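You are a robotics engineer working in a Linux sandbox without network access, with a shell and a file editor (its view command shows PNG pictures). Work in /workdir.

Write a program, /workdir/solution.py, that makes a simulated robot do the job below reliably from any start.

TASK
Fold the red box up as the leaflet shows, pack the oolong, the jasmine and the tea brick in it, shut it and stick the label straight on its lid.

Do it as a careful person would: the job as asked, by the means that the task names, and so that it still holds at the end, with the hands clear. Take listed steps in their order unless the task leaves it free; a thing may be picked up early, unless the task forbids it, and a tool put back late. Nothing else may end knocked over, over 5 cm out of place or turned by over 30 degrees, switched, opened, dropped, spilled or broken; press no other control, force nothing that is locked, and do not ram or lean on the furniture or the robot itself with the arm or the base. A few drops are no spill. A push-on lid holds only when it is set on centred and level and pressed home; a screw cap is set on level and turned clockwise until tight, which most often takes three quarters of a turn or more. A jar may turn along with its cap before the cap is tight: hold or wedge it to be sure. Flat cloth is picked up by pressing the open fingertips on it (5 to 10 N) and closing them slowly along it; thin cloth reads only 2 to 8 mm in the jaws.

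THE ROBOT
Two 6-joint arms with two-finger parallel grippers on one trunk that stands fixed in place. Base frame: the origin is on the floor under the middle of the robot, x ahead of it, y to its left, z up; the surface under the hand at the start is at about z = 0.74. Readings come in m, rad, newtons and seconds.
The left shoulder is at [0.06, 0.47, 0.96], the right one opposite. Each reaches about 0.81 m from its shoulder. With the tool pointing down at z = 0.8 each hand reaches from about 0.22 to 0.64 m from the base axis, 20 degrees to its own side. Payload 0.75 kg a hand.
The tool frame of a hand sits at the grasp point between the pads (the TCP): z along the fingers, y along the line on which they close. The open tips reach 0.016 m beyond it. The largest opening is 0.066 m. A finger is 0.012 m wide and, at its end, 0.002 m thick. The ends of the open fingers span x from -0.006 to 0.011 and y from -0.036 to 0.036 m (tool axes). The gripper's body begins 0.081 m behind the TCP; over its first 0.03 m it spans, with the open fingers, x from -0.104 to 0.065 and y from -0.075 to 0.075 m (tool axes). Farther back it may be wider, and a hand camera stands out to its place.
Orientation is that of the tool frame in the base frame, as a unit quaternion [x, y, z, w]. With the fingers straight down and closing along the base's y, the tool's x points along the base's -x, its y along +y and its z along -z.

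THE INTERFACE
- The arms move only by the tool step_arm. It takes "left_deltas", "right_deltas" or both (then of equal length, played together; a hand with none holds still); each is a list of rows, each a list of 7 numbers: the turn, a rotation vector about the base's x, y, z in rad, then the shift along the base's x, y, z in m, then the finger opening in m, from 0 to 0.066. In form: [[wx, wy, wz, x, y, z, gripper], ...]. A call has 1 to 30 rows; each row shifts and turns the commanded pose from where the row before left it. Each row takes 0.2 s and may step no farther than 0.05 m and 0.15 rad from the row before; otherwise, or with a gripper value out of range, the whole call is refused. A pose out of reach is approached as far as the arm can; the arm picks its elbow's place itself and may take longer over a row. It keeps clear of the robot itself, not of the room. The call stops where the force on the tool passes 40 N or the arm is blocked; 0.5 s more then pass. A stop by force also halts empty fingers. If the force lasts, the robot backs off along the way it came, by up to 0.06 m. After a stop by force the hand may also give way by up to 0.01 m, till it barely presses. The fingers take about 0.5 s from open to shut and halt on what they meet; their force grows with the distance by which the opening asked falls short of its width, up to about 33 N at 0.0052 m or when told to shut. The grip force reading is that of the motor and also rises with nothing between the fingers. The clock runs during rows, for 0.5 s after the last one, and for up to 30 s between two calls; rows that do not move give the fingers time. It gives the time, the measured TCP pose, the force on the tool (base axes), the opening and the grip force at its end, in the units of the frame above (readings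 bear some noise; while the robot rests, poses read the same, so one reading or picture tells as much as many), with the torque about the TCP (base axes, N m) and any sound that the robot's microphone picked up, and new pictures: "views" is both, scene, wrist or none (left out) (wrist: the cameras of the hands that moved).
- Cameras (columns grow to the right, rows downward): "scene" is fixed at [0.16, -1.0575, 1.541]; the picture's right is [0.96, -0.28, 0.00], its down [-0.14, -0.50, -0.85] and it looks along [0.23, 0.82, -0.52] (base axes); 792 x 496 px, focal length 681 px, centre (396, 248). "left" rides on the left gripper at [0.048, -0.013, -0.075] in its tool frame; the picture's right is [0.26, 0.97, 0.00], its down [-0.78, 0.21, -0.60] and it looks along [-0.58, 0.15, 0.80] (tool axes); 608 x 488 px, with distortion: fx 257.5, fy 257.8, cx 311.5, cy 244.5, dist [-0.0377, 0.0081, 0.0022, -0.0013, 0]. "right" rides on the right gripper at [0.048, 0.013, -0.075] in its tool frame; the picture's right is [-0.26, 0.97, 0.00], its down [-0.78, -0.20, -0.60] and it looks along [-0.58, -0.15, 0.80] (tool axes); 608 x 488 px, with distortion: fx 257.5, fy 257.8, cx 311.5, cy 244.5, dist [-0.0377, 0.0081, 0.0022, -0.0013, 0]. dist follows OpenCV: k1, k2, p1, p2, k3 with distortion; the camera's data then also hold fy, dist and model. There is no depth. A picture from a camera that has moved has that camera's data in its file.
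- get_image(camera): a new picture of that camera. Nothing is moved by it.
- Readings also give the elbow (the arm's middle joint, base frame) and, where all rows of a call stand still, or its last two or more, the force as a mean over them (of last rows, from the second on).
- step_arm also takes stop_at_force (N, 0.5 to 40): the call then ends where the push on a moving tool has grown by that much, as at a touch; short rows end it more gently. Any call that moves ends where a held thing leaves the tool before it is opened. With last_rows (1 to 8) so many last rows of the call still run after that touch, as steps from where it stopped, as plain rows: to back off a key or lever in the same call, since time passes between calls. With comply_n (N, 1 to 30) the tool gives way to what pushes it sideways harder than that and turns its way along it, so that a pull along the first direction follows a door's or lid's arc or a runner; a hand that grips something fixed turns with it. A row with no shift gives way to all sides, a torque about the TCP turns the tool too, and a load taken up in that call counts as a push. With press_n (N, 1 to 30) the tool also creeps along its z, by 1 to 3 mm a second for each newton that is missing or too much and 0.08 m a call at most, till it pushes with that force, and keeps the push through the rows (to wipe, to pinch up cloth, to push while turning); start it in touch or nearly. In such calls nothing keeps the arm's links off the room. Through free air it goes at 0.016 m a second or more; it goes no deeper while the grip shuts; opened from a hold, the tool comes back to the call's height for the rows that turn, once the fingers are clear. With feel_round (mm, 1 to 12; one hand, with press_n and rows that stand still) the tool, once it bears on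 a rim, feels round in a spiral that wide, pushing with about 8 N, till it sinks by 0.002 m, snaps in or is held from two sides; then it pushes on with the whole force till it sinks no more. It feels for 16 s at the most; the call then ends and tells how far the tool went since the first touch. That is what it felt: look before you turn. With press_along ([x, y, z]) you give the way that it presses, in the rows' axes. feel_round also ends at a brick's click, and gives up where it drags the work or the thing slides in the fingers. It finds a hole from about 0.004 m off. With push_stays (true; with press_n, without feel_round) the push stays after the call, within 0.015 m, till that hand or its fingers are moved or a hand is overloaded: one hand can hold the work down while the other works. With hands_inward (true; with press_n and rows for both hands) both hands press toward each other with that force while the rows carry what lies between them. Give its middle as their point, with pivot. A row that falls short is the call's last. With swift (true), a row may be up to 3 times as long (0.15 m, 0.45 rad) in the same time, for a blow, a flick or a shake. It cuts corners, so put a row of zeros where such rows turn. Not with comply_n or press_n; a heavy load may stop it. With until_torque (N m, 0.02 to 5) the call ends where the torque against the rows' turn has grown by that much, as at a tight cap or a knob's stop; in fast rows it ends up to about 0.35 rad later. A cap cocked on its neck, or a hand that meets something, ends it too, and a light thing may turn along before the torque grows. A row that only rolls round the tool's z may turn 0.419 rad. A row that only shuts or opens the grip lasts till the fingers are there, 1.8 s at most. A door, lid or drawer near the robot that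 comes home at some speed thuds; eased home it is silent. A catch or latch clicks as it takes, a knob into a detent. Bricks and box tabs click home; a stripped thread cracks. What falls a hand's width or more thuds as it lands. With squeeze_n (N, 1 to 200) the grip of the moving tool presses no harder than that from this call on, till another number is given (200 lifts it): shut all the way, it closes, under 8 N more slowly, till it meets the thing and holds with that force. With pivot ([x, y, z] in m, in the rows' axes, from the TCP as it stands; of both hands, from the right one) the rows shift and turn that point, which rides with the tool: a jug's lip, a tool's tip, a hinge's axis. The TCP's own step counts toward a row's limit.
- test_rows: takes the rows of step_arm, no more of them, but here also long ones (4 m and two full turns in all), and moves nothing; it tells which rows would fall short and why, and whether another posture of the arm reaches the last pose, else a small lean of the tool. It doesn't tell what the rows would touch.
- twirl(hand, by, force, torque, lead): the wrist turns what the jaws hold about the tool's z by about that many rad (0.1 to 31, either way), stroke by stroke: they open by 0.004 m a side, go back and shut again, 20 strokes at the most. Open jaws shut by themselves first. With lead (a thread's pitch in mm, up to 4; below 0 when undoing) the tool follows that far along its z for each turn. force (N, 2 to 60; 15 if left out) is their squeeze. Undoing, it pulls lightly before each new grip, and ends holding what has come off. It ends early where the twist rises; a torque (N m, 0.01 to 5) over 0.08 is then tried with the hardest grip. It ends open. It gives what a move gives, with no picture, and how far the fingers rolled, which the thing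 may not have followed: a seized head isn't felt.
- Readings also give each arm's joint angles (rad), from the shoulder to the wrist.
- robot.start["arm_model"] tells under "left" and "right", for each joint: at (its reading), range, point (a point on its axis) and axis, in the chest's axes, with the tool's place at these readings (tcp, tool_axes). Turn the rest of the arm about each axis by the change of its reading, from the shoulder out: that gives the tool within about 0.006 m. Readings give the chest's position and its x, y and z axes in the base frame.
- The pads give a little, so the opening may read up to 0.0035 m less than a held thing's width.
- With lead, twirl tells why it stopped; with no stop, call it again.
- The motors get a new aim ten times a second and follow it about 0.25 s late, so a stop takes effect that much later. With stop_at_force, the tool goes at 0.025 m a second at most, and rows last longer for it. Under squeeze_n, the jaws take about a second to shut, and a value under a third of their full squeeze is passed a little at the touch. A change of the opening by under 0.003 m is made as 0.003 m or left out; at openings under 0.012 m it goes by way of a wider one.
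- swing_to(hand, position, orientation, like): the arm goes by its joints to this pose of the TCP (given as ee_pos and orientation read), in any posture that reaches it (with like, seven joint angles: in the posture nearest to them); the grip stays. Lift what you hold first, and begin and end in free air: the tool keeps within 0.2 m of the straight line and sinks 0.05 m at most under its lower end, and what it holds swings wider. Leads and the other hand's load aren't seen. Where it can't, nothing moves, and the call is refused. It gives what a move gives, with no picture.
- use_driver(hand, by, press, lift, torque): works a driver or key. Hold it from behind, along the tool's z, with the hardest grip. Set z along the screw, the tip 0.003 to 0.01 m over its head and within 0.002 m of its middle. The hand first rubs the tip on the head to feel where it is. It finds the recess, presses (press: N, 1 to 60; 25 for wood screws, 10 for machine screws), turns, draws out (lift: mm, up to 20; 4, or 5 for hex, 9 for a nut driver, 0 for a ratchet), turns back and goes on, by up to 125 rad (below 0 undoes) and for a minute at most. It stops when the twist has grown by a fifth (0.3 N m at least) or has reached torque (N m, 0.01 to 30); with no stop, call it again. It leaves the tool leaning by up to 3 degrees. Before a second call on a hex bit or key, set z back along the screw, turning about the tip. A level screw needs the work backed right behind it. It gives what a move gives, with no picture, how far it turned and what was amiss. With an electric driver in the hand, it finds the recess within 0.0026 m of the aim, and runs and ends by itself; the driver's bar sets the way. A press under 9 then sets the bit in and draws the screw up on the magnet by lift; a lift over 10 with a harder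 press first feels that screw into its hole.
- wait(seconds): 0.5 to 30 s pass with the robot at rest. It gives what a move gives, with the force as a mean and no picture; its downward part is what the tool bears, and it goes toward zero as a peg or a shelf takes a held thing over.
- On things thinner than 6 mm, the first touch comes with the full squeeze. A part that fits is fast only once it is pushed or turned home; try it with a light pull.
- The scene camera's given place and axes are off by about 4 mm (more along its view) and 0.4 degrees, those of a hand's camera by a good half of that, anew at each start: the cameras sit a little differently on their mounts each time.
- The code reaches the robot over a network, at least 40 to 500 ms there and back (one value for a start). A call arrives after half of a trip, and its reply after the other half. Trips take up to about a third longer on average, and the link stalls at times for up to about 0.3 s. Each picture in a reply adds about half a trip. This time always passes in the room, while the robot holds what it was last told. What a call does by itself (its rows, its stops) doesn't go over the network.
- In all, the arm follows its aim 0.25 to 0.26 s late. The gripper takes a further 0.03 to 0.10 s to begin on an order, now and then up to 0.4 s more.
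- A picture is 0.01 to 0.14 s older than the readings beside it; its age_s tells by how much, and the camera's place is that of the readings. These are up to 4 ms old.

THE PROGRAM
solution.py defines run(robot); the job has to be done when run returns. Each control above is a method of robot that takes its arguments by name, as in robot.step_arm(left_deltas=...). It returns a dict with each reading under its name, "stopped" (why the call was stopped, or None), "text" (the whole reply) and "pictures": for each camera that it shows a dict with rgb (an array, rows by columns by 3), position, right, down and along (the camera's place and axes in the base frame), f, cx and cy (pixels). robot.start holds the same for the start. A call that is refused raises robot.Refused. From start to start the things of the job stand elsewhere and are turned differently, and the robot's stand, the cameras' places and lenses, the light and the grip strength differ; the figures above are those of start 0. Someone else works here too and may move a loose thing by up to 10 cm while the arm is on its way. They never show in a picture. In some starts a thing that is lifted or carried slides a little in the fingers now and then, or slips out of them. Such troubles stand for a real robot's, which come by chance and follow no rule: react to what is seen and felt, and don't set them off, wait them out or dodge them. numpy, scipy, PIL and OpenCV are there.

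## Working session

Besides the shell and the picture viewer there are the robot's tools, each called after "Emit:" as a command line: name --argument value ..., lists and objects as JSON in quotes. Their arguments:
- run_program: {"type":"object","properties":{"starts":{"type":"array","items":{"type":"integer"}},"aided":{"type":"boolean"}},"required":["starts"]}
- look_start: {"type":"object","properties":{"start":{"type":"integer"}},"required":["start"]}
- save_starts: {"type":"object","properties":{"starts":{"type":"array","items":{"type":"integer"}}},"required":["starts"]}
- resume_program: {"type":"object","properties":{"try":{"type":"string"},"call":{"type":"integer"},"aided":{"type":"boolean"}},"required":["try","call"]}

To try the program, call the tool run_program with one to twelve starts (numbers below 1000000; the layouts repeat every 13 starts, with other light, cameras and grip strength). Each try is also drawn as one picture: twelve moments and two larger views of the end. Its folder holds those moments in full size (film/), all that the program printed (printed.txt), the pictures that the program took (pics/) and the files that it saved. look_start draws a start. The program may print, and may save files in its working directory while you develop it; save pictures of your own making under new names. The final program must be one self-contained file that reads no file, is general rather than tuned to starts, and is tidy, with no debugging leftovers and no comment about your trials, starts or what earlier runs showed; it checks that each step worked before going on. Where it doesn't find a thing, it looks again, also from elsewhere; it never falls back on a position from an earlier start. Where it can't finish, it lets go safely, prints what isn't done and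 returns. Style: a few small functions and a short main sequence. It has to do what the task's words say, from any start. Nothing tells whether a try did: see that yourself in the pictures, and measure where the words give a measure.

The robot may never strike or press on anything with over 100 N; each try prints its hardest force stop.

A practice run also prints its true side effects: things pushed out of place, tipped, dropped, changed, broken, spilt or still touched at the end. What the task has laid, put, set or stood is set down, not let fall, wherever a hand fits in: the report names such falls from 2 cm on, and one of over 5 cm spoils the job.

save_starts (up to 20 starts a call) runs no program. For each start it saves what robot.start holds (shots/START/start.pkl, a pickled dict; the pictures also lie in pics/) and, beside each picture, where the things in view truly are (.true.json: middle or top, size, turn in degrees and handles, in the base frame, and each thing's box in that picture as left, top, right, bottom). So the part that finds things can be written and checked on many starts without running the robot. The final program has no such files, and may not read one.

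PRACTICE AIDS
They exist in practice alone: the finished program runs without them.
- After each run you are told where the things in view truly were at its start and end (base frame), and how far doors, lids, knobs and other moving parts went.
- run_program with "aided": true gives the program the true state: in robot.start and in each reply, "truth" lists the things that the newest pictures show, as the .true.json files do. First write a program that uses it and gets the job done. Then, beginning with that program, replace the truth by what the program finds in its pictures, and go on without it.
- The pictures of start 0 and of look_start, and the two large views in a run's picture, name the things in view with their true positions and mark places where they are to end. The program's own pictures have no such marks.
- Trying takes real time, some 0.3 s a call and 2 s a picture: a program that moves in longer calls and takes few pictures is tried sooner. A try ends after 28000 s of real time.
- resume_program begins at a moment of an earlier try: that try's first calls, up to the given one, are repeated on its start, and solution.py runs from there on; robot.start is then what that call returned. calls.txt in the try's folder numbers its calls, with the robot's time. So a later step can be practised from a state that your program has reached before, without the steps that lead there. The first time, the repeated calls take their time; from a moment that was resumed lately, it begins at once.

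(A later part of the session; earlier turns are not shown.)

```bash
cd /workdir; cat core.py; cat dev.py; cat mk.sh sm.sh lg.sh ls.py
```

```text
import re
from contextlib import suppress
import numpy as np, time, pickle, cv2
from scipy.spatial import KDTree
from scipy.spatial.transform import Rotation as Rot
from scipy.sparse.csgraph import dijkstra
np.set_printoptions(precision=1,suppress=True,linewidth=200)
TABLE=0.74
OPEN=0.066
UP=np.array([0,0,1.])
def rx(a): c,s=np.cos(a),np.sin(a); return np.array([[1,0,0],[0,c,-s],[0,s,c]])
def ry(a): c,s=np.cos(a),np.sin(a); return np.array([[c,0,s],[0,1,0],[-s,0,c]])
def rz(a): c,s=np.cos(a),np.sin(a); return np.array([[c,-s,0],[s,c,0],[0,0,1]])
def expm(w): return cv2.Rodrigues(np.asarray(w,float))[0]
def logm(R): return Rot.from_matrix(R).as_rotvec()
def wrap(a): return (a+np.pi)%(2*np.pi)-np.pi
def unit(v): v=np.asarray(v,float); return v/np.linalg.norm(v)
def frame(z,x):
    z=unit(z); x=np.array(x,float); x=unit(x-z*(x@z))
    return np.c_[x,np.cross(z,x),z]
def framey(z,y):
    z=unit(z); y=np.array(y,float); y=unit(y-z*(y@z))
    return np.c_[np.cross(y,z),y,z]
class Failed(Exception): pass
def cs(deg): return np.cos(np.radians(deg)),np.sin(np.radians(deg))
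# ---------------------------------------------------------------- arms
L1,L2,L3,BEND=np.hypot(0.06,0.3),0.3,0.1997,np.arctan2(0.06,0.3)
TOOL=np.array([[0,0,1.],[0,1,0],[-1,0,0]])
TIP=np.array([0.0035,0,0.016])
LO=np.array([-3.03,-1.8,0.3,-3.03,-1.8,-3.03]); HI=np.array([3.03,1.19,3.08,3.03,2.17,3.03])
def fk(side,q):
    R=rz(-side*q[0])@ry(q[1]); p=np.array([0.06,0.47*side,0.96])+R@np.array([0.06,0,0.3])
    R=R@ry(q[2]-np.pi/2); p=p+R[:,0]*L2
    R=R@rx(-side*q[3])@ry(q[4])@rx(-side*q[5]); p=p+R[:,0]*L3
    return p,R@TOOL
def ik(side,p,R,near):
    w=p-R[:,2]*L3-np.array([0.06,0.47*side,0.96])
    r=np.hypot(w[0],w[1]); c=(r*r+w[2]**2-L1*L1-L2*L2)/(2*L1*L2)
    if c>1: return None
    e=np.arccos(c)
    q0=-side*np.arctan2(w[1],w[0]); q1=np.arctan2(r,w[2])-np.arctan2(L2*np.sin(e),L1+L2*c)-BEND; q2=e+BEND
    M=(rz(-side*q0)@ry(q1+q2-np.pi/2)).T@R@TOOL.T
    b=np.arccos(np.clip(M[0,0],-1,1)); a=-side*np.arctan2(M[1,0],-M[2,0]); g=-side*np.arctan2(M[0,1],M[0,2])
    sols=[q for q in (np.array([q0,q1,q2,a,b,g]),np.array([q0,q1,q2,wrap(a+np.pi),-b,wrap(g+np.pi)])) if (q>LO).all() and (q<HI).all()]
    return min(sols,key=lambda q:np.abs(q-near).sum()) if sols else None
def levers(side,q):
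    """How the fingertips move with each joint, 6 by 3."""
    def tip(q): p,R=fk(side,q); return p+R@TIP
    p=tip(q)
    return np.array([(tip(q+d*1e-4)-p)/1e-4 for d in np.eye(6)])
def _slab(*rows): return np.array([(x,y,z) for z,x0,x1,y0,y1 in rows for x in (x0,x1) for y in (y0,y1)])/1000
FINGER=[_slab((17,-2,9.5,-1,4),(-9,-11,14.5,1,15)),_slab((-9,-11,14.5,1,15),(-45,-20,21,3,34),(-66,-20,21,3,36))]
SAG=np.array([0,0.035,0.04,0.06,0.012,0])
STIFF=np.array([43,265,227,10.4,37.1,10.4])
class Arm:
    def __init__(s,rig,name,side):
        s.rig,s.name,s.side=rig,name,side
        s.block=slice(0,15) if side>0 else slice(15,30)
        s.read(rig.robot.start)
        s.cmd=fk(side,s.q+SAG*levers(side,s.q)[:,2])
        s.dead=np.array([3,17,6.5,4,4,4])*1e-3; s.bias=np.zeros(6); s.way=np.zeros(6)
        s.aim=s.q.copy(); s.lead=s.q.copy(); s.grip=OPEN; s.push=np.zeros(3); s.load=0.; s.adrift=False
    def read(s,r):
        s.q=np.delete(r[s.name+'_joint angles'],2); s.width=r[s.name+'_gripper_width']; s.force=np.array(r[s.name+'_wrist_force']); s.torque=np.array(r.get(s.name+'_ft_torque',[0,0,0]))
    def tool(s,q,x=None):
        c=(s.rig.x if x is None else x)[s.block]; p,R=fk(s.side,q+c[:6])
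        return p+c[6:9],R
    def tip(s,q=None):
        p,R=s.tool(s.q if q is None else q)
        return p+R@TIP,R
    def solve(s,p,R,near=None):
        c=s.rig.x[s.block]; q=ik(s.side,p-R@TIP-c[6:9],R,s.aim if near is None else near)
        return None if q is None else q-c[:6]
    def plan(s,poses,step,turn,joint):
        """Joint aims and openings, one a row, through the given fingertip poses."""
        out=[]; q=s.aim; g0=s.grip; F0=s.push
        for pose in poses:
            p,R=pose[:2]; g=pose[2] if len(pose)>2 and pose[2] is not None else g0; F=np.array(pose[3],float) if len(pose)>3 else np.zeros(3); p0,R0=s.tip(q); w=logm(R@R0.T)
            end=s.solve(p,R,pose[4] if len(pose)>4 else q)
            if end is None: raise Failed(f'the {s.name} hand cannot reach {np.round(p*1000)}')
            if joint:
                n=int(np.ceil(max(np.abs(end-q)[:3].sum()*0.5/step,np.abs(end-q)[3:].max()/0.15,1)))
                fine=[s.tip(q+(end-q)*f) for f in np.linspace(0,1,n+1)]
                n=int(np.ceil(n*max(1,max(np.linalg.norm(logm(a[1]@b[1].T)) for a,b in zip(fine,fine[1:]))/turn)))
                qs=[q+(end-q)*(k+1)/n for k in range(n)]
            else:
                n=int(np.ceil(max(np.linalg.norm(p-p0)/step,np.linalg.norm(w)/turn,np.linalg.norm(F-F0)/3,1e-3))); qs=[]
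                for k in range(n):
                    f=(k+1)/n; q=s.solve(p0+(p-p0)*f,expm(w*f)@R0,q)
                    if q is None: raise Failed(f'the {s.name} hand cannot get to {np.round(p*1000)}')
                    qs.append(q)
            out+=[(a,g0+(g-g0)*(k+1)/n,F0+(F-F0)*(k+1)/n) for k,a in enumerate(qs)]; q=qs[-1]; g0=g; F0=F
        return out
    def follow(s,q,poses):
        """The joint angles along the poses from q on, or None where the wrist cannot follow them."""
        qs=[q]
        for a,b in zip(poses,poses[1:]):
            w=logm(b[1]@a[1].T); n=int(max(np.linalg.norm(w)/.12,np.linalg.norm(b[0]-a[0])/.025))+1
            for f in np.arange(1,n+1)/n:
                qs.append(s.solve(a[0]+f*(b[0]-a[0]),expm(f*w)@a[1],qs[-1]))
                if qs[-1] is None or np.abs(qs[-1]-qs[-2]).max()>1: return None
        qs=np.array(qs)
        return qs if (qs>LO).all() and (qs<HI).all() else None
    def postures(s,poses):
        q=s.solve(*poses[0][:2])
        return [] if q is None else [qs for qs in (s.follow(q,poses),s.follow(flipped(q),poses)) if qs is not None]
    def posture(s,poses):
        """Joint angles for the first pose from which the wrist can follow the rest without turning over."""
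        options=s.postures(poses)
        if not options: raise Failed(f'the {s.name} hand cannot make the move from {np.round(poses[0][0]*1000)}')
        return min(options,key=lambda qs:np.abs(qs[0]-s.aim).sum()+3*(qs[0,4]<0)+20*max(0,np.abs(qs[:,[3,5]]).max()-2.75))[0]
    def swing(s,q):
        """By the joints to q, which also gives the arm a known command again. Returns False if that is refused."""
        J=levers(s.side,q); s.way=np.sign(q-s.q); p,R=fk(s.side,q+SAG*J[:,2]+s.bias+s.dead*s.way)
        try: r=s.rig.robot.swing_to(hand=s.name,position=p.tolist(),orientation=Rot.from_matrix(R).as_quat().tolist(),like=np.insert(q,2,0).tolist())
        except s.rig.robot.Refused: return False
        s.read(r); s.cmd,s.aim,s.lead,s.push,s.adrift=(p,R),q.copy(),q.copy(),np.zeros(3),False
        if r['stopped']: s.resync(); raise Failed(f'the {s.name} hand met something on its way')
        return True
    def row(s,q,g,F):
        """One row of step_arm, led by the joints' friction and sag."""
        J=levers(s.side,q); lead=q+J@F/STIFF
        s.way=np.clip(s.way+(lead-s.lead)/0.0015,-1,1); s.aim,s.lead,s.grip,s.push=q,lead,g,F
        p,R=fk(s.side,lead+SAG*J[:,2]+s.bias+s.dead*s.way)
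        w,d=logm(R@s.cmd[1].T),p-s.cmd[0]
        w*=min(1,0.149/max(np.linalg.norm(w),1e-9)); d*=min(1,0.049/max(np.linalg.norm(d),1e-9))
        s.cmd=(s.cmd[0]+d,expm(w)@s.cmd[1])
        return [*w,*d,float(np.clip(g,0,OPEN))]
    def resync(s):
        s.cmd=fk(s.side,s.q+SAG*levers(s.side,s.q)[:,2]); s.aim=s.q.copy(); s.lead=s.q.copy(); s.push=np.zeros(3); s.way[:]=0; s.adrift=True
    def learn(s):
        if s.adrift: return
        e=s.aim-s.q
        if np.abs(e[[3,5]]).max()>0.025 and abs(s.q[4])<0.45: e[[3,5]]=0
        e=np.clip(e,-0.015,0.015)*(np.abs(s.way)>0.99)
        s.bias+=0.6*e; s.dead=np.clip(s.dead+0.2*e*s.way,0.001,0.025)
    def at(s,u,v,w): return s.rig.at(-s.side*u,v,w)
    def dir(s,u,v,w): return s.rig.box()[0]@unit([-s.side*u,v,w])
    def pose(s,point,back,camera,grip=None,push=(0,0,0)):
        return s.at(*point),frame(-s.dir(*back),s.dir(*camera)),grip,s.dir(*push)*np.linalg.norm(push) if any(push) else np.zeros(3)
    def error(s): return s.tip()[0]-s.tip(s.aim)[0]
class Rig:
    def __init__(s,robot):
        s.robot=robot; s.reply=robot.start
        arm=[0.02,0.01,0.012,0.045,0.025,0.04]+[0.004]*3+[0.0025]*3+[0.003]*3
        s.x=np.zeros(39); s.P=np.diag(np.array(arm*2+[0.006]*3+[0.006]*3+[0.02,0.02,0.1])**2)
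        s.left,s.right=Arm(s,'left',1),Arm(s,'right',-1); s.arms=(s.left,s.right)
        s.ang={}; s.fixed={}; s.things={}; s.goal=None; s.locked=[]; s.clicked=s.filled=s.labelled=False
    def other(s,a): return s.left if a is s.right else s.right
    def call(s,rows,**options):
        """One step_arm call; returns why it was stopped, if it was."""
        try: reply=s.robot.step_arm(views='none',**{a.name+'_deltas':r for a,r in rows.items()},**options)
        except s.robot.Refused as refusal:
            for a in rows: a.resync()
            raise Failed(f'a move was refused: {refusal}') from refusal
        s.clicked|='click' in reply['text']
        for a in s.arms: a.read(reply)
        short='out of reach' in reply['text'] and any(np.linalg.norm(a.error())>.02 for a in rows)
        why='a hand falls short of its aim' if short else reply['stopped']
        for a in s.arms:
            if why and (a in rows or 'force' in why): a.resync()
            if abs(a.q[3]-a.aim[3])>2.4: a.aim,a.lead=flipped(a.aim),flipped(a.lead)
        return why
    def move(s,paths,step=0.025,turn=0.11,joint=False,free=True,hold=0,**options):
        """Take the fingertips through poses (point, axes, opening, push); free says that they touch nothing."""
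        plans={a:a.plan(p if isinstance(p,list) else [p],step,turn,joint) for a,p in paths.items()}
        done,n=0,max(map(len,plans.values()))+hold
        while done<n:
            end=min(n,done+30)
            why=s.call({a:[a.row(*p[min(i,len(p)-1)]) for i in range(done,end)] for a,p in plans.items()},**options)
            if why and ('left the tool' not in why or any(a.load for a in plans)): raise Failed(why)
            done=done+max(1,int(re.search(r'row (\d+)',why)[1])) if why else end
        if free:
            for a in plans: a.learn()
        else: s.loosen(.001,.007)
    def dwell(s,seconds):
        """Keep still, so that a fold that is held takes its set."""
        s.robot.wait(seconds=seconds)
    def settle(s,a,tol=0.0012,tries=3):
        for _ in range(tries):
            if np.linalg.norm(a.error())<tol: break
            e=a.aim-a.q; a.way=np.where(np.abs(e)>0.0015,np.sign(e),a.way*0.5)
            s.call({a:[a.row(a.aim,a.grip,a.push)]}); a.learn()
    # ------------------------------------------------------------ seeing
    def box(s,x=None):
        b=(s.x if x is None else x)[36:]
        return rz(b[2]),np.array([b[0],b[1],TABLE+CARD/2])
    def at(s,u,v,w=0.):
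        R,t=s.box()
        return t+R@np.array([u,v,w])/1000-UP*CARD/2
    def local(s,p):
        R,t=s.box()
        return (p-t+UP*CARD/2)@R*1000
    def camera(s,view,x):
        if view.arm is None: return view.p0+x[30:33],expm(x[33:36])@view.R0
        a=view.arm; c=x[a.block]; p0,R0=fk(a.side,view.q); p,R=a.tool(view.q,x)
        return p+R@((view.p0-p0)@R0+c[9:12]),R@expm(c[12:15])@R0.T@view.R0
    def look(s,arm=None,pic=None):
        name=arm.name if arm else 'scene'
        if pic is None:
            pic=s.robot.get_image(camera=name)['pictures'][name]
        v=View(pic); v.arm=arm; v.q=arm.q.copy() if arm else None; v.p0,v.R0=v.p,v.R
        v.p,v.R=s.camera(v,s.x)
        if arm:
            p,R=arm.tool(v.q)
            for k in (1,-1):
                for part in FINGER: v.hidden|=v.hull(p+((part+[0,arm.width/2,0])*[1,k,1])@R.T)
        shade(v,v.hull([s.at(*corner) for corner in CUBE*(78,44,22)+(0,0,28)])*s.filled)
        v.classify(v.shades['contents']>127)
        return v
    def match(s,views,box,ang):
        """How much of the red in the views a box in this place and fold accounts for."""
        poses=panel_poses(ang); R,t=s.box(np.r_[s.x[:36],box])
        return np.mean([(v.kind*cover(v,v.R.T@R,(t-v.p)@v.R,poses)).sum()/max((v.kind>0).sum(),200) for v in views])
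    def search(s,views,box,free,reach,given={}):
        names=list(free); ang={**s.ang,**given}; x=np.r_[box,[ang.get(n,0.) for n in names]]; x0=x.copy(); spread=np.array([free[n] for n in names],float)
        def score(x): return s.match(views,x[:3],{**ang,**dict(zip(names,x[3:]))})-0.002*np.sum(((x-x0)[3:]/spread)**2)
        step=np.r_[reach,reach,reach/0.12,spread]; best=score(x)
        while step[0]>0.0008:
            start=x
            for d in np.diag(step):
                for y in (x+d,x-d):
                    c=score(y)
                    if c>best: x,best=y,c; break
            if x is start: step/=2
            elif (c:=score(2*x-start))>best: x,best=2*x-start,c
        return best,x[:3],dict(zip(names,x[3:]))
    def jacobian(s,fun):
        y=fun(s.x)
        return y,np.stack([(fun(s.x+d*1e-5)-y)/1e-5 for d in np.eye(len(s.x))],1)
    def update(s,H,S,dy,C):
        K=s.P@H.T@np.linalg.inv(S); s.x=s.x+K@dy; s.P=s.P-K@(S-C)@K.T
    def loosen(s,shift,turn):
        s.P[36:,36:]+=np.diag([shift,shift,turn])**2
    def track(s,view,free={},commit=True):
        view.p,view.R=s.camera(view,s.x); Rb,tb=s.box()
        A0,o0=view.R.T@Rb,(tb-view.p)@view.R
        def rel(x):
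            (p,R),(Rb,tb)=s.camera(view,x),s.box(x); D=R.T@Rb@A0.T
            return np.r_[logm(D),(tb-p)@R-D@o0]
        _,H=s.jacobian(rel)
        S=H@s.P@H.T+np.diag([0.005]*3+[0.0008]*3 if view.arm else [0.0003]*3+[0.0003]*3)**2
        f=fit_box(view,A0,o0,S,s.ang,free)
        if f and commit and f['n']>=15:
            s.update(H,S,f['x'][:6],f['cov'][:6,:6]); s.ang=f['ang']; view.p,view.R=s.camera(view,s.x)
        return f
    def fit_fingers(s,view):
        a=view.arm; f=np.linspace(.15,.85,8)[:,None]; P=[]; side=[]
        for k in (1,-1):
            A,B=np.array([8.4,32.4*k,16]),np.array([-1,32.4*k,16]); O=A+[0,2.9*k,0]
            for p,q in ((O+[5.1,10.7*k,-25],O),(A,B),(B,B+[-9.2,2.6*k,-25])): P.append(p+f*(q-p)); side.append(k)
        P=np.array(P)/1000
        def pixels(x):
            p,R=a.tool(view.q,x); c,Rc=s.camera(view,x)
            return view.pix((p+P@R.T-c)@Rc)
        px=pixels(s.x); t=px[:,-1]-px[:,0]; t*=(np.array(side)/np.linalg.norm(t,axis=1))[:,None]
        N=np.repeat(np.c_[-t[:,1],t[:,0]],len(f),0); px=px.reshape(-1,2)
        y,H=s.jacobian(lambda x:(pixels(x).reshape(-1,2)*N).sum(1)); S0=H@s.P@H.T; r=np.zeros(len(y))
        for reach in (22,12,6,3):
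            d=np.arange(-reach,reach+.1,.5); L=px[:,None]+N[:,None]*(r[:,None]+d)[...,None]
            b0,b1=sample(view.bright,L-N[:,None]),sample(view.bright,L+N[:,None]); sc=(b1-b0)*(b0<90)
            z=r+d[sc.argmax(1)]
            for c in (reach,reach/2,reach/4):
                noise=np.diag(np.where(sc.max(1)>12,1.+(c/3)**2,1e6)*(1+((z-r)/c)**2)**2); r=S0@np.linalg.solve(S0+noise,z)
        K=s.P@H.T@np.linalg.inv(S0+noise); s.x=s.x+K@z; s.P=s.P-K@H@s.P
        return int((np.abs(z-r)<1).sum())
# ================================================================ development hooks
import traceback,sys
NAMES={'front wall':'front','back wall':'back','lid':'lid','tuck flap':'tuck'}
for _w,_k in (('left','L'),('right','R')):
    NAMES.update({f'{_w} front ear':'fear'+_k,f'{_w} back ear':'bear'+_k,f'{_w} outer wall':'outer'+_k,f'{_w} wall top':'top'+_k,f'{_w} inner wall':'inner'+_k,f'{_w} lid wing':'wing'+_k})
def true_angles(T): return {NAMES[t['name'][8:]]:t['now'] for t in T or [] if 'now' in t}
def true_box(T):
    b=[t for t in T or [] if t['name']=='red box']
    return np.array([*b[0]['centre'][:2],np.radians(b[0]['yaw'])]) if b else None
def overlay(g,view):
    im=view.rgb[...,::-1].copy(); Rb,tb=g.box(); view.p,view.R=g.camera(view,g.x); Q=(model_points(g.ang)[0]@Rb.T+tb-view.p)@view.R
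    for p,z in zip(view.pix(Q),Q[:,2]):
        if z>0.01 and np.abs(p).max()<5000: cv2.circle(im,tuple(np.round(p).astype(int).tolist()),0,(255,255,0),-1)
    return im
class Counter:
    def __init__(s,robot): s._r=robot; s.n=0; s.start=robot.start; s.Refused=robot.Refused; s.seen={}; s.last=None
    def truth(s,age=3): return [t for n,t in s.seen.values() if n>s.n-age]
    def __getattr__(s,k):
        f=getattr(s._r,k)
        def call(**a):
            s.n+=1; r=f(**a); s.last=r
            if k=='get_image': s.seen.update({t['name']:(s.n,t) for t in r.get('truth') or []})
            if r.get('stopped'): log('STOPPED',r['stopped'][:110])
            for l in r['text'].split('\n'):
                if 'heard' in l: log('SOUND',l)
                if 'out of reach' in l: log('SHORT',l[:330],*[ints(np.degrees(r[n+'_joint angles'])) for n in ('left','right')])
            return r
        return call
G=[None]; LOUD=[0]
def log(*a):
    print(G[0].robot.n if G[0] else '',*a,file=open('log.txt','a'))
    if any(k in str(a[0]) for k in ('GAVE','DONE')): print(G[0].robot.n,' '.join(map(str,a))[:70])
def ints(x): return '('+' '.join(f'{v:.0f}' for v in x)+')'
def boxerr(g,T):
    t=true_box(T)
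    if t is None: return ''
    e=g.x[36:]-t; tilt=[x['tilt'] for x in T if x['name']=='red box'][0]
    return 'box'+ints([*t[:2]*1000,np.degrees(t[2])])+' err'+ints([*e[:2]*1000,np.degrees(wrap(e[2]))])+(f' tilt{tilt}' if tilt>1 else '')
def hands(g): return ' '.join(f'{a.name[0]}{ints(g.local(a.tip()[0]))}e{ints(a.error()@g.box()[0]*1000)}w{a.width*1000:.1f}' for a in g.arms if a.tip()[0][2]<0.89)
def mark(g,tag,*arms):
    for a in arms: cv2.imwrite(f'm{g.robot.n:04d}{a.name[0]}_{tag.replace(" ","")}.jpg',g.look(a).rgb[...,::-1])
    T=g.robot.truth(len(arms)); A=true_angles(T); lab=[t for t in T if t['name']=='label' and tag.startswith('label')]
    log(' *',tag,*[f'{k}={x:.0f}' for k,x in sorted(A.items()) if abs(x)>2 and abs(x-90)>2.5 or k=='lid' and x>80],boxerr(g,T),hands(g),*[ints([*g.local(np.array(t['centre'])),t['yaw'],t['tilt']]) for t in lab])
def hook(name,after=None,before=None,where=None):
    where=globals() if where is None else where; old=where[name]
    def new(*a,**k):
        if before: before(*a,**k)
        try: r=old(*a,**k)
        except Failed as e:
            if not getattr(e,'told',0): log('FAILED in',name,':',e,hands(G[0])); e.told=1
            raise
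        if after: after(r,*a,**k)
        return r
    where[name]=new
def _fit(score,g,views,**free):
    T=g.robot.truth(len(views)); A=true_angles(T)
    log(f'  fit {score:.2f}',*[f'{k}={g.ang.get(k,0):.0f}/{A.get(k,np.nan):.0f}' for k in free],boxerr(g,T),*[f'!{k}={g.ang.get(k,0):.0f}/{x:.0f}' for k,x in A.items() if k not in free and abs(x-g.ang.get(k,0))>(0 if k=='tuck' and x>9 else 11)])
    cv2.imwrite(f'o{g.robot.n:04d}.jpg',np.hstack([overlay(g,v) for v in views]))
def _see(r,g,*arms,**free):
    T=g.robot.truth(len(arms)); A=true_angles(T); t=true_box(T)
    bad=t is not None and (np.abs((g.x[36:38]-t[:2])-getattr(g,'off',0)).max()>.004 or abs(wrap(g.x[38]-t[2]))>.04)
    if bad or r<.7 or any(abs(g.ang.get(k,0)-A[k])>7 for k in free if k in A): log(f'  see {r:.2f}',*[a.name[0] for a in arms],*[f'{k}={g.ang.get(k,0):.0f}/{A.get(k,np.nan):.0f}' for k in free],boxerr(g,T))
def _off(score,g,views,**free):
    t=true_box(g.robot.truth(len(views)))
    if t is not None: g.off=g.x[36:38]-t[:2]
def _again(r,g,name,views,reach):
    t=g.robot.seen.get(name); x=g.things[name]
    log('  look',name,r if r is None else round(r*1000),ints([*x[:2]*1000,np.degrees(x[2])]),t and ints([*(x[:2]-t[1]['centre'][:2])*1000,t[1]['centre'][2]*1000,t[1]['yaw'],t[1]['tilt']]))
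hook('fit',_off); hook('fit',_fit); hook('see',_see); hook('look_again',_again)
_swing=Arm.swing
def _sw(a,q):
    r=_swing(a,q)
    if not r: log('FAILED swing refused',a.name,hands(a.rig))
    return r
Arm.swing=_sw
hook('survey',lambda r,g:log('goal',ints([*g.goal[:2]*1000]),'edge',round(g.edge,3),*[n[0]+ints([*x[:2]*1000,np.degrees(x[2])]) for n,x in g.things.items()]))
_sr=Rig.search
def _search(s,views,box,free,reach,given={}):
    r=_sr(s,views,box,free,reach,given)
    if given: log('   search',given,f'{r[0]:.3f}',ints(r[2].values()))
    if 'lid' in given: cv2.imwrite(f'l{s.robot.n:04d}.jpg',overlay(s,views[0]))
    return r
Rig.search=_search
_ip=in_place
def in_place(g,*arms):
    m=g.match([g.look(a) for a in arms],g.x[36:],g.ang)
    if m<.75: log('  in place',round(m,2),boxerr(g,g.robot.truth(len(arms))))
    return m>.45
hook('side_stands',lambda r,g,a:side_angles(g,a)[0] and log('  stands',r,ints(side_angles(g,a)),round(np.sin(np.radians(np.cumsum(side_angles(g,a))))@(51,7,50)),boxerr(g,g.robot.truth(1))))
hook('label_error',lambda r,g,v,z,p:log('  label error',None if r is None else r,round(z)))
hook('choose_grasp',lambda r,g,name,to,*k:log(' grasp',name,ints(to[:2]*1000),round(r[0]),ints([*np.degrees(r[1][:2]),r[1][2]])))
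hook('slide_blank',before=lambda g,a,b:log(' slide',*[ints([*s[:2]*1000,np.degrees(s[2])]) for s in (a,b)]))
for _n in 'lever_up lift_wall turn_wall fold_ear_pair centre_box catch_side retake_side fork_side latch_side push_tuck push_wing slide_packed crease_lid tuck_in take_label fetch seek back_off'.split():
    hook(_n,before=lambda g,*a,_n=_n:log(' >',_n,*[getattr(x,'name',x) for x in a if isinstance(x,(Arm,int,str))]))
for _n in 'pinch travel fold_side carry see insist survey place_blank pack_tea stick_label crease_lid'.split(): hook(_n)
_move=Rig.move
def _loud(s,paths,*a,**k):
    try: _move(s,paths,*a,**k)
    except Failed as e:
        if not getattr(e,'told',0): log('FAILED in move from',sys._getframe(2).f_code.co_name,':',str(e)[:90],hands(s)); e.told=1
        raise
    if LOUD[0]>1: log(s.robot.last['text'][:400].replace('\n','|'))
    if LOUD[0]: log('    ',*[f"{a.name[0]} F{ints(a.force@s.box()[0])} g{s.robot.last[a.name+'_finger_force']}" for a in paths],hands(s))
Rig.move=_loud
def ckpt(g,name,step=0):
    d=dict(n=g.robot.n,step=step,rig={k:v for k,v in g.__dict__.items() if k not in('robot','reply','left','right','arms')},arms=[{k:v for k,v in a.__dict__.items() if k!='rig'} for a in g.arms])
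    d['rig']['fixed']={k:v.astype(np.float16 if k=='leaflet' else np.float32) for k,v in g.fixed.items()}
    import zlib; open(f'ck_{name}.pkl','wb').write(zlib.compress(pickle.dumps(d)))
def begin(robot):
    g=G[0]=Rig.__new__(Rig); robot=Counter(robot)
    if not RESUME: g.__init__(robot); return g,0
    import zlib,base64; d=pickle.loads(zlib.decompress(base64.b64decode(RESUME))); g.clicked=g.labelled=False; g.locked=[]; g.filled=d['step']>6; g.__dict__.update(d['rig']); g.robot=robot; g.reply=robot.start; robot.n=d['n']
    g.locked=['left','right']*(d['step']>5); g.fixed={k:v.astype(float) for k,v in g.fixed.items()}; g.left,g.right=g.arms=tuple(Arm.__new__(Arm) for _ in range(2))
    for a,s in zip(g.arms,d['arms']): a.__dict__.update(s); a.rig=g
    return g,d['step']
def steps(g,first,last=99):
    try:
        for k,(what,step) in enumerate(STEPS):
            if first<=k<last: log('STEP',k,what); ckpt(g,k,k); persist(g,globals()[step.__name__])
        ckpt(g,'end',last); log('DONE')
    except Exception as e:
        log('GAVE UP',repr(e)[:200],[f'{f.name}:{f.lineno}' for f in traceback.extract_tb(e.__traceback__) if f.name not in('new','steps','<lambda>')][-4:])
    for a in (*g.arms,None): cv2.imwrite(f'z{a.name[0] if a else "s"}.jpg',overlay(g,g.look(a)))
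    T=g.robot.truth(3); log('END',*[f'{k}={x:.0f}' for k,x in sorted(true_angles(T).items())],boxerr(g,T))
    t=true_box(T)
    if t is not None: log('END',*[x['name'][:5]+ints([*turned(x['centre'][:2]-t[:2],-t[2])*1000,x['centre'][2]*1000-740,(x['yaw']-np.degrees(t[2])+180)%360-180,x['tilt']]) for _,x in g.robot.seen.values() if x['name'] in SIZE])
LAST=99
def run(robot): steps(*begin(robot),LAST)
SNAP=[0]
def snap(g,tag):
    v=g.look(); cv2.imwrite(f's{g.robot.n:04d}_{tag}.jpg',v.rgb[60:400,180:620,::-1]); T=g.robot.truth(1); A=true_angles(T)
    log(' #',tag,*[f'{k}={x:.0f}' for k,x in sorted(A.items()) if abs(x)>2 and k[:3] in('out','top','inn','fro','bac','lid')],boxerr(g,T),hands(g))
_move2=Rig.move
def _snapping(s,*a,**k):
    _move2(s,*a,**k)
    if SNAP[0]: snap(s,sys._getframe(1).f_code.co_name)
Rig.move=_snapping
def trial(f):
    def run(robot):
        g,k=begin(robot)
        try: f(g,*g.arms)
        except Exception as e: log('GAVE UP',repr(e)[:150],[f'{f.name}:{f.lineno}' for f in traceback.extract_tb(e.__traceback__) if f.name not in('new','<lambda>','_loud','_snapping')][-3:])
        steps(g,99)
    return run
DUMP=[0]
def _dump(kind):
    def f(g,*arms,**free):
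        if DUMP[0]: g._dump=dict(kind=kind,x=g.x.copy(),P=g.P.copy(),ang=dict(g.ang),free=free); g._views=[]
    return f
_look=Rig.look
def _keep(s,arm=None,pic=None):
    if getattr(s,'_dump',None) is not None and pic is None:
        pic=s.robot.get_image(camera=arm.name if arm else 'scene')['pictures'][arm.name if arm else 'scene']
        s._views.append(dict(name=arm and arm.name,q=arm and arm.q.copy(),width=arm and arm.width,pic={**pic,'rgb':cv2.imencode('.jpg',np.asarray(pic['rgb']),[1,97])[1]}))
    return _look(s,arm,pic)
Rig.look=_keep
def _save(r,g,*a,**k):
    d=g.__dict__.pop('_dump',None)
    if d: T=g.robot.truth(len(g._views)); pickle.dump({**d,'views':g._views,'box':true_box(T),'true':true_angles(T),'other':[(b.q.copy(),b.width) for b in g.arms]},open(f'd{g.robot.n:04d}.pkl','wb'))
    g.__dict__.pop('_views',None)
hook('see',_save,_dump('see')); hook('locate',_save,_dump('locate'))
# mk.sh [extra.py|-] [checkpoint.pkl]
cat core.py vis.py room.py find.py geo.py scan.py shift.py carry.py job.py dev.py > solution.py
python3 -c "
import sys,pickle,zlib,base64
f=sys.argv[1] if len(sys.argv)>1 else None
print('RESUME='+(repr(base64.b64encode(open(f,'rb').read())) if f else 'None'))
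if f: print('resume at call',pickle.loads(zlib.decompress(open(f,'rb').read()))['n'],file=sys.stderr)" $2 >> solution.py
[ -f "$1" ] && cat $1 >> solution.py
python3 -c "import ast;ast.parse(open('solution.py').read())"
# sm.sh run : short summary of each start
for d in runs/$1_*; do echo "== ${d#runs/}"; grep -h 'FAILED\|GAVE\|SHORT\|thud\|crack' $d/log.txt | sed 's/stopped in row//; s/the force on the tool passed its limit//; s/(the reading[^ ]*//; s/FAILED in //; s/move from //; s/hand out of reach, approached as far as the arm can: row [0-9]* (row [0-9]*: the arm would//; s/the card is not between the fingers//' | grep -v 'left the tool' | awk '{k=$2 $3 $4} k!=p{print} {p=k}' | head -${3:-7} | cut -c1-${2:-150}
python3 - $d <<'P'
import sys,re
L=open(sys.argv[1]+'/log.txt').read(); E=[l for l in L.split('\n') if ' END ' in l]
if ' DONE' in L: print('  DONE',*re.findall(r'(?:lid|tuck|wing.)=-?\d+',E[0]),E[-1].split('END')[1][:150])
P
done
# lg.sh run [from-pattern]
sed -n "/${2:-.}/,\$p" runs/$1*/log.txt | grep -v '> raise_side\|raised' | sed 's/ back=[0-9]*//; s/ front=[0-9]*//; s/ [bf]ear[LR]=[0-9]*//g; s/ lid=[-0-9]\b//; s/ tuck=[-0-9]\b//; s/\/nan//g' | cut -c1-${3:-170}
import re,sys,glob
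for f in sorted(sum([glob.glob(f'runs/{k}_*/log.txt') for k in sys.argv[1:]],[])):
    L=open(f).read().split('> latch_side')[1:]
    for s in L:
        side=s.split()[0]; K=side[0].upper(); s=s.split('fit ')[0]; b='l' if side=='right' else 'r'
        def one(l):
            m=re.search(b+r'\((-?\d+) (-?\d+) (-?\d+)\)e\((-?\d+) (-?\d+) (-?\d+)\)w([\d.]+)',l); t=re.search(f'top{K}=(-?\\d+)',l); i=re.search(f'inner{K}=(-?\\d+)',l)
            return f"u{abs(int(m[1]))} z{m[3]:>2} w{m[7]} t{t[1] if t else 90} i{i[1] if i else 90}" if m else ''
        lines=s.split('\n'); bent=[l for l in lines if '* bent' in l]; pokes=[]
        for l in lines:
            if '* down' in l: break
            if '* poke' in l: pokes.append(l)
        zs=[int(m[1]) for m in re.finditer(b+r'\(-?\d+ -?\d+ (-?\d+)\)e',s)]
        print(f[5:-8],K,one(bent[0]) if bent else '','|',one(pokes[-1]) if pokes else '','| downs',s.count('* down'),'eased',s.count('* eased'),'click' if 'click' in s else 'NO','zmin',min(zs,default=0),'tilt',max([int(x) for x in re.findall(r'tilt(\d+)',s)],default=0))
```

```bash
cd /workdir; sed -n 168,215p job.py; grep -n "def poke_pose" -A8 geo.py; grep -n "def fork_pose" -A8 geo.py; grep -n "POKE\|FORK" geo.py; python3 ls.py 104 109
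```

```text
def raise_side(g,a):
    """Bend the outer wall up by the inner one, let go and see how they stand."""
    (catch_side if side_angles(g,a)[0]<18 else retake_side)(g,a)
    g.move({a:[side_grip(a,*k) for k in RAISE[2:]]},free=False,step=.01); g.dwell(6); mark(g,'raised',a)
    back=side_grip(a,58,3,24,r=24); g.move({a:[side_grip(a,72,4,18,r=23),back]},free=False,step=.012)
    g.move({a:opened(back,.05)},free=False,hold=1); g.move({a:raised(opened(back,.05),.045)})
    views=[g.look(a)]; folds=[{**g.ang,**dict(zip(side_names(a),k))} for k in grid((10,1,20),(55,1,40),5.1)]
    g.ang=max(folds,key=lambda ang:g.match(views,g.x[36:],ang)); see(g,a,**dict(zip(side_names(a),(4,2,6))))
def side_stands(g,a):
    """Whether the side wall reaches higher than the finger that is to roll it over, or is rolled already."""
    turns=np.cumsum(side_angles(g,a))
    return turns[2]>110 or np.sin(np.radians(turns))@(51,7,50)>84
def fork_side(g,a):
    """Push the side wall upright with one finger and roll its top over with the other."""
    see(g,a,**dict(zip(side_names(a),(4,4,6)))); way=[fork_pose(a,u,z,width=width) for u,z,width in FORK]
    travel(g,a,raised(backed(way[0],.008),.02),way); g.move({a:way[0]}); g.settle(a)
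    g.move({a:way[1:]},free=False,step=.008)
    g.move({a:[fork_pose(a,94,28,push=(-1,0,-2)),fork_pose(a,94,23,push=(-1,0,-3))]},free=False,step=.004); mark(g,'fork',a)
    g.ang.update(zip(side_names(a),(90,25,85)))
def latch_side(g,a):
    """The other hand eases the inner wall upright; then the ridge is pressed down, which sinks the tab into its slot."""
    b=g.other(a); presses=[fork_pose(a,94,20,push=(-1,0,-down)) for down in (3,6,9,12,15)]
    eased=fork_pose(a,94,g.local(a.tip()[0])[2]-13,push=(-1,0,0)); away=[fork_pose(a,96,34),fork_pose(a,102,38),fork_pose(a,150,55)]
    way=[poke_pose(b,*k) for k in POKE]; travel(g,b,raised(way[0],.03),way); see(g,b)
    way=[poke_pose(b,*k) for k in POKE]; unloaded=b.width; u=POKE[-1][0]; g.clicked=False
    g.move({b:way[:3]},free=False,step=.007)
    if b.error()[2]>.012: raise Failed('something is in the way inside the box')
    g.move({a:eased},free=False,step=.003); g.move({b:way[3:]},free=False,step=.005); mark(g,'bent',b)
    if b.error()[2]>.012: raise Failed('the box has tipped')
    for reach in (82,85,88,91):
        while u<reach and b.width>unloaded-.0018:
            u+=3; g.move({b:poke_pose(b,u,19.5+(u-66)/5,2)},free=False,step=.002); mark(g,'poke',b)
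        for press in presses:
            home=g.clicked; g.move({a:press},free=False,step=.003,hold=1); mark(g,'down',b)
            if home: break
        if g.clicked: break
        g.move({a:eased},free=False,step=.003); mark(g,'eased',b)
    g.move({b:poke_pose(b,58,23)},free=False,step=.006); mark(g,'back',b)
    if g.clicked: g.move({a:presses[-1]},free=False,step=.003,hold=2); mark(g,'home',b)
    g.move({a:[presses[0],*away]},free=False,step=.01); g.move({b:poke_pose(b,45,100)},free=False,step=.015)
    g.ang.update(zip(side_names(a),(75,70,75)))
LATCHED=(89.5,93,86)
def side_latched(g,a):
    """Look down on a side wall and see which fits it best: latched, rolled but loose, or only raised."""
    names=side_names(a); free=dict(zip(names,(8,14,14))); stand_back(g,**free,**loose(g,'front','back'))
    travel(g,a,a.pose((105,-60,130),*att(-90,2,0),OPEN)); views=[g.look(b) for b in g.arms]; rest(g,a)
    def score(angles): g.ang.update(zip(names,angles)); return g.search(views,g.x[36:],free,.008)[0]
    g.ang.update(zip(names,max((LATCHED,(52,48,55),(48,3,25)),key=score))); fit(g,views,**free)
42:def poke_pose(a,u,z,push=0.):
43-    """A fingertip inside the box at u and z, reaching across to the far side wall."""
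44-    c,s=cs(45)
45-    return a.pose((3*c-u,-18,z-3*s),(s,0,c),(0,1,0),.006,(-push,0,0))
46-def fork_pose(a,u,z,lean=66,push=(0,0,0),width=44,roll=36):
47-    """From outside: the lower fingertip at u and z on the side wall, the upper finger over its ridge."""
48-    (c,s),(cr,sr)=cs(lean),cs(roll); low,v=np.array([c,0,-s]),np.array([0,1.,0])
49-    return a.pose(np.array([u,-20,z])-(cr*low-sr*v)*width/2,(s,0,c),cr*v+sr*low,width/1000,push)
50-FORK=((175,36,54),(150,36,54),(125,37,54),(105,38,48),(95,38,44))
46:def fork_pose(a,u,z,lean=66,push=(0,0,0),width=44,roll=36):
47-    """From outside: the lower fingertip at u and z on the side wall, the upper finger over its ridge."""
48-    (c,s),(cr,sr)=cs(lean),cs(roll); low,v=np.array([c,0,-s]),np.array([0,1.,0])
49-    return a.pose(np.array([u,-20,z])-(cr*low-sr*v)*width/2,(s,0,c),cr*v+sr*low,width/1000,push)
50-FORK=((175,36,54),(150,36,54),(125,37,54),(105,38,48),(95,38,44))
51-POKE=((50,75),(50,40),(54,27),(60,21.5),(66,19.5))
52-def flap_poses(a,panel,point,angles,leans,ang={},clear=5.5):
53-    """Closed fingertips that push a flap round by its printed face; the hand's attitude goes through leans."""
54-    out=[]; leans=np.array(leans,float)
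50:FORK=((175,36,54),(150,36,54),(125,37,54),(105,38,48),(95,38,44))
51:POKE=((50,75),(50,40),(54,27),(60,21.5),(66,19.5))
104_start76 R u62 z16 w4.8 t20 i135 | u80 z15 w4.2 t57 i122 | downs 4 eased 0 click zmin 11 tilt 0
104_start76 L u63 z16 w6.4 t27 i134 | u78 z13 w5.8 t60 i120 | downs 4 eased 0 click zmin 8 tilt 0
104_start77 R u62 z18 w5.9 t21 i135 | u80 z15 w5.0 t59 i120 | downs 5 eased 0 click zmin 9 tilt 0
104_start77 L u65 z14 w5.6 t20 i137 | u78 z14 w4.6 t44 i127 | downs 8 eased 1 click zmin 14 tilt 0
104_start78 R u61 z16 w5.5 t22 i135 | u80 z15 w4.6 t59 i120 | downs 4 eased 0 click zmin 10 tilt 0
104_start78 L u64 z14 w4.9 t16 i137 | u79 z11 w3.2 t36 i130 | downs 14 eased 2 click zmin 8 tilt 0
104_start79 R u62 z17 w5.5 t19 i135 | u80 z16 w4.6 t58 i121 | downs 4 eased 0 click zmin 14 tilt 0
104_start79 L u60 z15 w5.5 t28 i133 | u78 z12 w4.4 t60 i120 | downs 20 eased 3 NO zmin 7 tilt 6
104_start80 R u61 z15 w6.1 t16 i137 | u78 z14 w5.3 t49 i125 | downs 4 eased 0 click zmin 14 tilt 8
104_start80 L u63 z15 w5.4 t17 i138 | u78 z15 w4.3 t47 i126 | downs 4 eased 0 click zmin 14 tilt 0
104_start81 R u62 z16 w5.1 t17 i136 | u80 z16 w4.1 t53 i123 | downs 5 eased 0 click zmin 15 tilt 4
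104_start81 L u63 z16 w6.3 t15 i139 | u79 z15 w5.1 t50 i125 | downs 4 eased 0 click zmin 15 tilt 0
104_start82 R u61 z14 w6.7 t-2 i-11 | u76 z15 w5.4 t-8 i-32 | downs 20 eased 3 NO zmin 14 tilt 4
104_start82 R u62 z13 w5.7 t90 i-20 | u77 z15 w4.6 t-10 i-49 | downs 20 eased 3 NO zmin 13 tilt 4
104_start82 R u64 z15 w5.1 t90 i-24 | u78 z16 w3.8 t-10 i-53 | downs 20 eased 3 NO zmin 15 tilt 5
104_start82 R u64 z13 w5.9 t90 i-26 | u77 z14 w4.9 t-8 i-50 | downs 20 eased 3 NO zmin 13 tilt 9
104_start82 R u63 z15 w6.2 t90 i-27 | u77 z17 w4.9 t-4 i-36 | downs 20 eased 3 NO zmin 15 tilt 12
104_start82 R u63 z16 w5.1 t90 i-25 | u79 z19 w4.3 t-3 i-32 | downs 20 eased 3 NO zmin 16 tilt 12
104_start82 R u62 z15 w5.7 t90 i-27 | u77 z16 w4.6 t-4 i-38 | downs 20 eased 3 NO zmin 15 tilt 12
104_start82 R u63 z14 w5.4 t90 i-28 | u76 z15 w4.1 t-5 i-39 | downs 20 eased 3 NO zmin 14 tilt 7
104_start83 R u61 z16 w5.9 t18 i137 | u78 z17 w5.1 t54 i122 | downs 4 eased 0 click zmin 12 tilt 0
104_start83 L u63 z16 w5.9 t17 i136 | u80 z16 w5.0 t48 i125 | downs 4 eased 0 click zmin 15 tilt 0
104_start84 R u63 z18 w5.1 t17 i136 | u80 z17 w4.2 t57 i122 | downs 5 eased 0 click zmin 12 tilt 0
104_start84 L u61 z15 w6.7 t20 i137 | u79 z12 w5.8 t52 i124 | downs 4 eased 0 click zmin 12 tilt 0
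104_start85 R u63 z18 w5.2 t24 i132 | u80 z16 w4.4 t59 i121 | downs 4 eased 0 click zmin 13 tilt 0
104_start85 L u62 z15 w6.5 t13 i140 | u79 z15 w5.7 t47 i126 | downs 4 eased 0 click zmin 15 tilt 8
104_start87 R u63 z15 w5.3 t19 i135 | u80 z17 w4.6 t52 i123 | downs 3 eased 0 click zmin 15 tilt 0
104_start87 L u62 z15 w6.5 t15 i138 | u81 z16 w5.8 t48 i126 | downs 4 eased 0 click zmin 14 tilt 0
109_start88 R u63 z19 w5.5 t14 i138 | u80 z17 w4.7 t51 i124 | downs 4 eased 0 click zmin 15 tilt 0
109_start88 L u63 z19 w4.7 t17 i138 | u77 z18 w3.9 t50 i125 | downs 20 eased 4 NO zmin 17 tilt 2
109_start89 R u63 z19 w5.6 t18 i136 | u79 z17 w4.5 t54 i123 | downs 4 eased 0 click zmin 12 tilt 0
109_start89 L u62 z17 w5.6 t17 i136 | u78 z19 w4.6 t41 i128 | downs 4 eased 0 click zmin 16 tilt 0
109_start90 R u61 z19 w6.3 t13 i138 | u78 z18 w5.0 t50 i124 | downs 4 eased 0 click zmin 18 tilt 0
109_start90 L u64 z18 w6.3 t18 i138 | u79 z18 w5.0 t50 i125 | downs 4 eased 0 click zmin 17 tilt 0
109_start91 R u62 z18 w6.5 t15 i137 | u78 z17 w5.6 t51 i124 | downs 4 eased 0 click zmin 16 tilt 2
109_start91 L u65 z17 w5.3 t13 i139 | u83 z17 w4.3 t46 i126 | downs 9 eased 1 click zmin 17 tilt 0
109_start92 R u62 z19 w5.6 t16 i137 | u78 z18 w4.7 t50 i125 | downs 4 eased 0 click zmin 17 tilt 0
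109_start92 L u63 z18 w6.7 t13 i139 | u78 z17 w5.6 t40 i129 | downs 8 eased 1 click zmin 15 tilt 0
109_start93 R u61 z20 w6.6 t22 i132 | u79 z18 w6.0 t60 i120 | downs 10 eased 1 click zmin 16 tilt 4
109_start93 L u63 z17 w6.5 t18 i137 | u79 z16 w5.4 t54 i123 | downs 4 eased 0 click zmin 14 tilt 0
109_start94 R u62 z18 w6.0 t13 i138 | u78 z18 w5.4 t48 i125 | downs 20 eased 4 NO zmin 18 tilt 4
109_start95 R u63 z18 w6.8 t13 i138 | u79 z18 w5.7 t48 i125 | downs 4 eased 0 click zmin 16 tilt 5
109_start95 L u62 z18 w5.2 t17 i138 | u78 z17 w4.4 t49 i125 | downs 20 eased 4 NO zmin 17 tilt 2
109_start96 R u61 z20 w6.2 t15 i138 | u77 z18 w4.8 t50 i124 | downs 20 eased 4 NO zmin 11 tilt 2
109_start96 R u64 z17 w5.2 t61 i98 | u82 z21 w4.0 t70 i110 | downs 2 eased 0 click zmin 17 tilt 0
109_start96 L u64 z18 w5.0 t15 i138 | u80 z19 w3.6 t42 i128 | downs 8 eased 1 click zmin 17 tilt 0
109_start97 R u62 z18 w6.3 t11 i140 | u78 z21 w5.3 t37 i129 | downs 5 eased 0 click zmin 18 tilt 7
109_start97 L u62 z17 w5.9 t16 i138 | u78 z17 w4.9 t44 i127 | downs 9 eased 1 click zmin 16 tilt 2
109_start98 R u62 z15 w6.0 t90 i68 | u81 z17 w5.5 t74 i106 | downs 2 eased 0 click zmin 14 tilt 0
109_start98 L u63 z16 w5.8 t20 i137 | u80 z15 w5.0 t54 i123 | downs 4 eased 0 click zmin 14 tilt 6
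```

```bash
cd /workdir; for k in 88 94; do echo == $k; awk '/> latch_side/{n++} n>=1' runs/109_start$k/log.txt | sed 's/ back=[0-9]*//; s/ front=[0-9]*//; s/ [bf]ear[LR]=[0-9]*//g; s/ lid=[-0-9]\b//; s/ tuck=[-0-9]\b//; s/\/nan//g; s/ err([^)]*)//' > /tmp/l$k.txt; done; grep -n "latch_side" /tmp/l88.txt /tmp/l94.txt; sed -n '/latch_side left/,$p' /tmp/l88.txt | head -52 | cut -c1-170
```

```text
== 88
== 94
/tmp/l88.txt:1:415  > latch_side right
/tmp/l88.txt:27:508  > latch_side left
/tmp/l94.txt:1:404  > latch_side right
508  > latch_side left
516  * bent innerL=138 innerR=86 topL=17 box(365 27 -92) l(-87 -5 48)e(3 -2 2)w44.5 r(-63 -14 19)e(1 4 1)w4.7
518  * poke innerL=135 innerR=86 topL=23 box(366 28 -92) l(-88 -3 49)e(1 -0 3)w44.5 r(-66 -13 18)e(1 5 1)w4.4
520  * poke innerL=133 innerR=86 topL=28 box(366 28 -91) l(-88 -3 49)e(1 -0 3)w44.7 r(-69 -14 20)e(1 4 2)w4.4
522  * poke innerL=131 innerR=86 topL=33 box(366 29 -91) l(-89 -3 49)e(1 0 3)w44.7 r(-71 -15 19)e(2 3 0)w4.4
524  * poke innerL=129 innerR=86 topL=38 box(367 30 -91) l(-89 -3 49)e(0 -0 2)w44.7 r(-73 -15 19)e(3 3 -1)w4.2
526  * poke innerL=127 innerR=86 topL=44 box(367 30 -92) l(-90 -3 49)e(-0 1 2)w44.7 r(-75 -14 18)e(4 4 -2)w4.2
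528  * poke innerL=125 innerR=86 topL=50 box(366 30 -92) l(-90 -3 49)e(-0 1 2)w44.7 r(-77 -15 18)e(5 3 -3)w3.9
530  * down innerL=122 innerR=86 topL=55 box(364 31 -91) l(-90 -3 39)e(0 0 3)w45.5 r(-78 -16 17)e(4 2 -4)w4.4
532  * down innerL=116 innerR=86 topL=64 box(364 30 -91) l(-90 -2 38)e(0 1 2)w46.5 r(-80 -17 18)e(2 1 -3)w4.7
534  * down innerL=99 innerR=86 topL=81 box(364 31 -92) l(-90 -3 36)e(-1 0 -1)w46.8 r(-80 -18 17)e(2 -0 -4)w4.4
536  * down innerL=85 innerR=86 topL=95 box(363 31 -92) l(-92 -3 34)e(-2 -0 -2)w47.1 r(-81 -19 18)e(1 -1 -3)w4.7
538  * down innerL=85 innerR=86 topL=96 box(362 32 -92) tilt2 l(-92 -4 34)e(-2 -1 -3)w47.3 r(-82 -20 18)e(-0 -2 -3)w4.7
540  * eased innerL=86 innerR=86 topL=94 box(363 32 -92) l(-92 -1 46)e(-2 3 -0)w45.0 r(-82 -19 18)e(0 -1 -3)w4.4
542  * poke innerL=86 innerR=86 topL=94 box(363 32 -92) l(-92 -0 47)e(-2 3 1)w45.0 r(-81 -19 18)e(3 -1 -4)w4.2
544  * down innerL=86 innerR=86 topL=94 box(363 32 -92) l(-92 -1 36)e(-2 2 -0)w45.8 r(-82 -19 18)e(3 -1 -3)w3.9
546  * down innerL=86 innerR=86 topL=95 box(363 32 -92) l(-91 -3 35)e(-2 0 -2)w46.8 r(-82 -19 18)e(3 -1 -3)w4.2
548  * down innerL=86 innerR=86 topL=95 box(363 32 -92) l(-92 -2 35)e(-2 1 -1)w47.1 r(-82 -19 18)e(3 -1 -4)w4.4
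550  * down innerL=85 innerR=86 topL=96 box(363 32 -92) tilt2 l(-93 -3 34)e(-3 0 -2)w47.6 r(-82 -19 19)e(2 -1 -3)w4.4
552  * down innerL=85 innerR=86 topL=96 box(363 32 -92) tilt2 l(-93 -4 33)e(-3 -0 -3)w48.1 r(-83 -19 19)e(2 -1 -3)w4.4
554  * eased innerL=86 innerR=86 topL=95 box(363 33 -92) l(-93 -1 42)e(-4 2 -4)w45.2 r(-83 -19 19)e(2 -1 -2)w4.2
556  * poke innerL=86 innerR=87 topL=94 box(365 33 -92) l(-93 0 44)e(-3 3 -3)w45.2 r(-83 -17 19)e(4 1 -3)w3.6
558  * down innerL=86 innerR=87 topL=94 box(364 33 -93) l(-93 -0 37)e(-3 3 1)w46.0 r(-84 -17 19)e(4 1 -3)w3.9
560  * down innerL=86 innerR=87 topL=95 box(364 33 -93) l(-93 -1 35)e(-3 2 -1)w46.8 r(-84 -16 19)e(3 2 -3)w4.2
562  * down innerL=86 innerR=87 topL=95 box(364 34 -93) l(-94 -2 35)e(-4 1 -2)w47.3 r(-85 -16 19)e(3 2 -3)w4.2
564  * down innerL=86 innerR=87 topL=95 box(364 34 -93) l(-94 -2 34)e(-4 1 -2)w47.6 r(-85 -17 18)e(3 1 -4)w4.4
566  * down innerL=85 innerR=87 topL=95 box(363 34 -93) l(-95 -4 33)e(-5 -0 -3)w48.1 r(-86 -18 19)e(2 0 -3)w4.4
568  * eased innerL=86 innerR=87 topL=95 box(365 34 -93) l(-94 1 43)e(-5 5 -3)w45.2 r(-86 -16 19)e(2 2 -3)w3.9
570  * poke innerL=86 innerR=87 topL=95 box(366 35 -93) l(-95 3 45)e(-5 6 -2)w45.2 r(-86 -15 19)e(5 3 -4)w3.4
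572  * down innerL=86 innerR=87 topL=95 box(366 35 -93) l(-95 2 36)e(-5 5 -1)w46.3 r(-86 -14 19)e(5 4 -4)w3.6
574  * down innerL=86 innerR=87 topL=94 box(366 35 -93) l(-95 1 35)e(-6 4 -1)w46.8 r(-86 -15 18)e(4 3 -4)w3.6
576  * down innerL=86 innerR=87 topL=95 box(366 35 -93) l(-95 1 34)e(-5 4 -2)w47.6 r(-86 -15 18)e(4 3 -4)w3.9
578  * down innerL=86 innerR=87 topL=95 box(366 35 -93) l(-95 0 34)e(-5 3 -2)w48.1 r(-87 -14 19)e(4 4 -4)w3.9
580  * down innerL=85 innerR=87 topL=95 box(366 36 -93) l(-95 -1 33)e(-6 2 -3)w48.4 r(-87 -15 18)e(4 3 -5)w3.9
582  * eased innerL=86 innerR=87 topL=95 box(367 36 -93) l(-97 3 41)e(-7 6 -5)w45.5 r(-87 -14 18)e(4 4 -4)w3.6
584  * back innerL=86 innerR=87 topL=95 box(363 5 -93) l(-85 -2 50)e(5 1 4)w44.5 r(-55 -16 19)e(0 2 -2)w5.2
592   fit 0.72 outerL=70/85 topL=70/38 innerL=75/48 box(379 -186 147) tilt74
592 FAILED in travel : the left hand cannot make the move from [362. -89. 870.] 
592  > back_off left
594  > back_off right
600   fit 0.72 box(380 -184 144) tilt78 !innerL=75/46 !topL=70/41
600  > centre_box
600 FAILED in travel : the left hand cannot make the move from [ 321. -132.  833.] 
600  > back_off left
602  > back_off right
608   fit 0.72 box(380 -185 145) tilt76 !innerL=75/48 !topL=70/42
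608 FAILED in travel : the left hand cannot make the move from [ 321. -132.  833.] 
608  > back_off left
610  > back_off right
616   fit 0.72 box(380 -188 145) tilt78 !innerL=75/42 !topL=70/39 !outerL=70/86
616 FAILED in travel : the left hand cannot make the move from [ 315. -136.  833.] 
616  > back_off left
```

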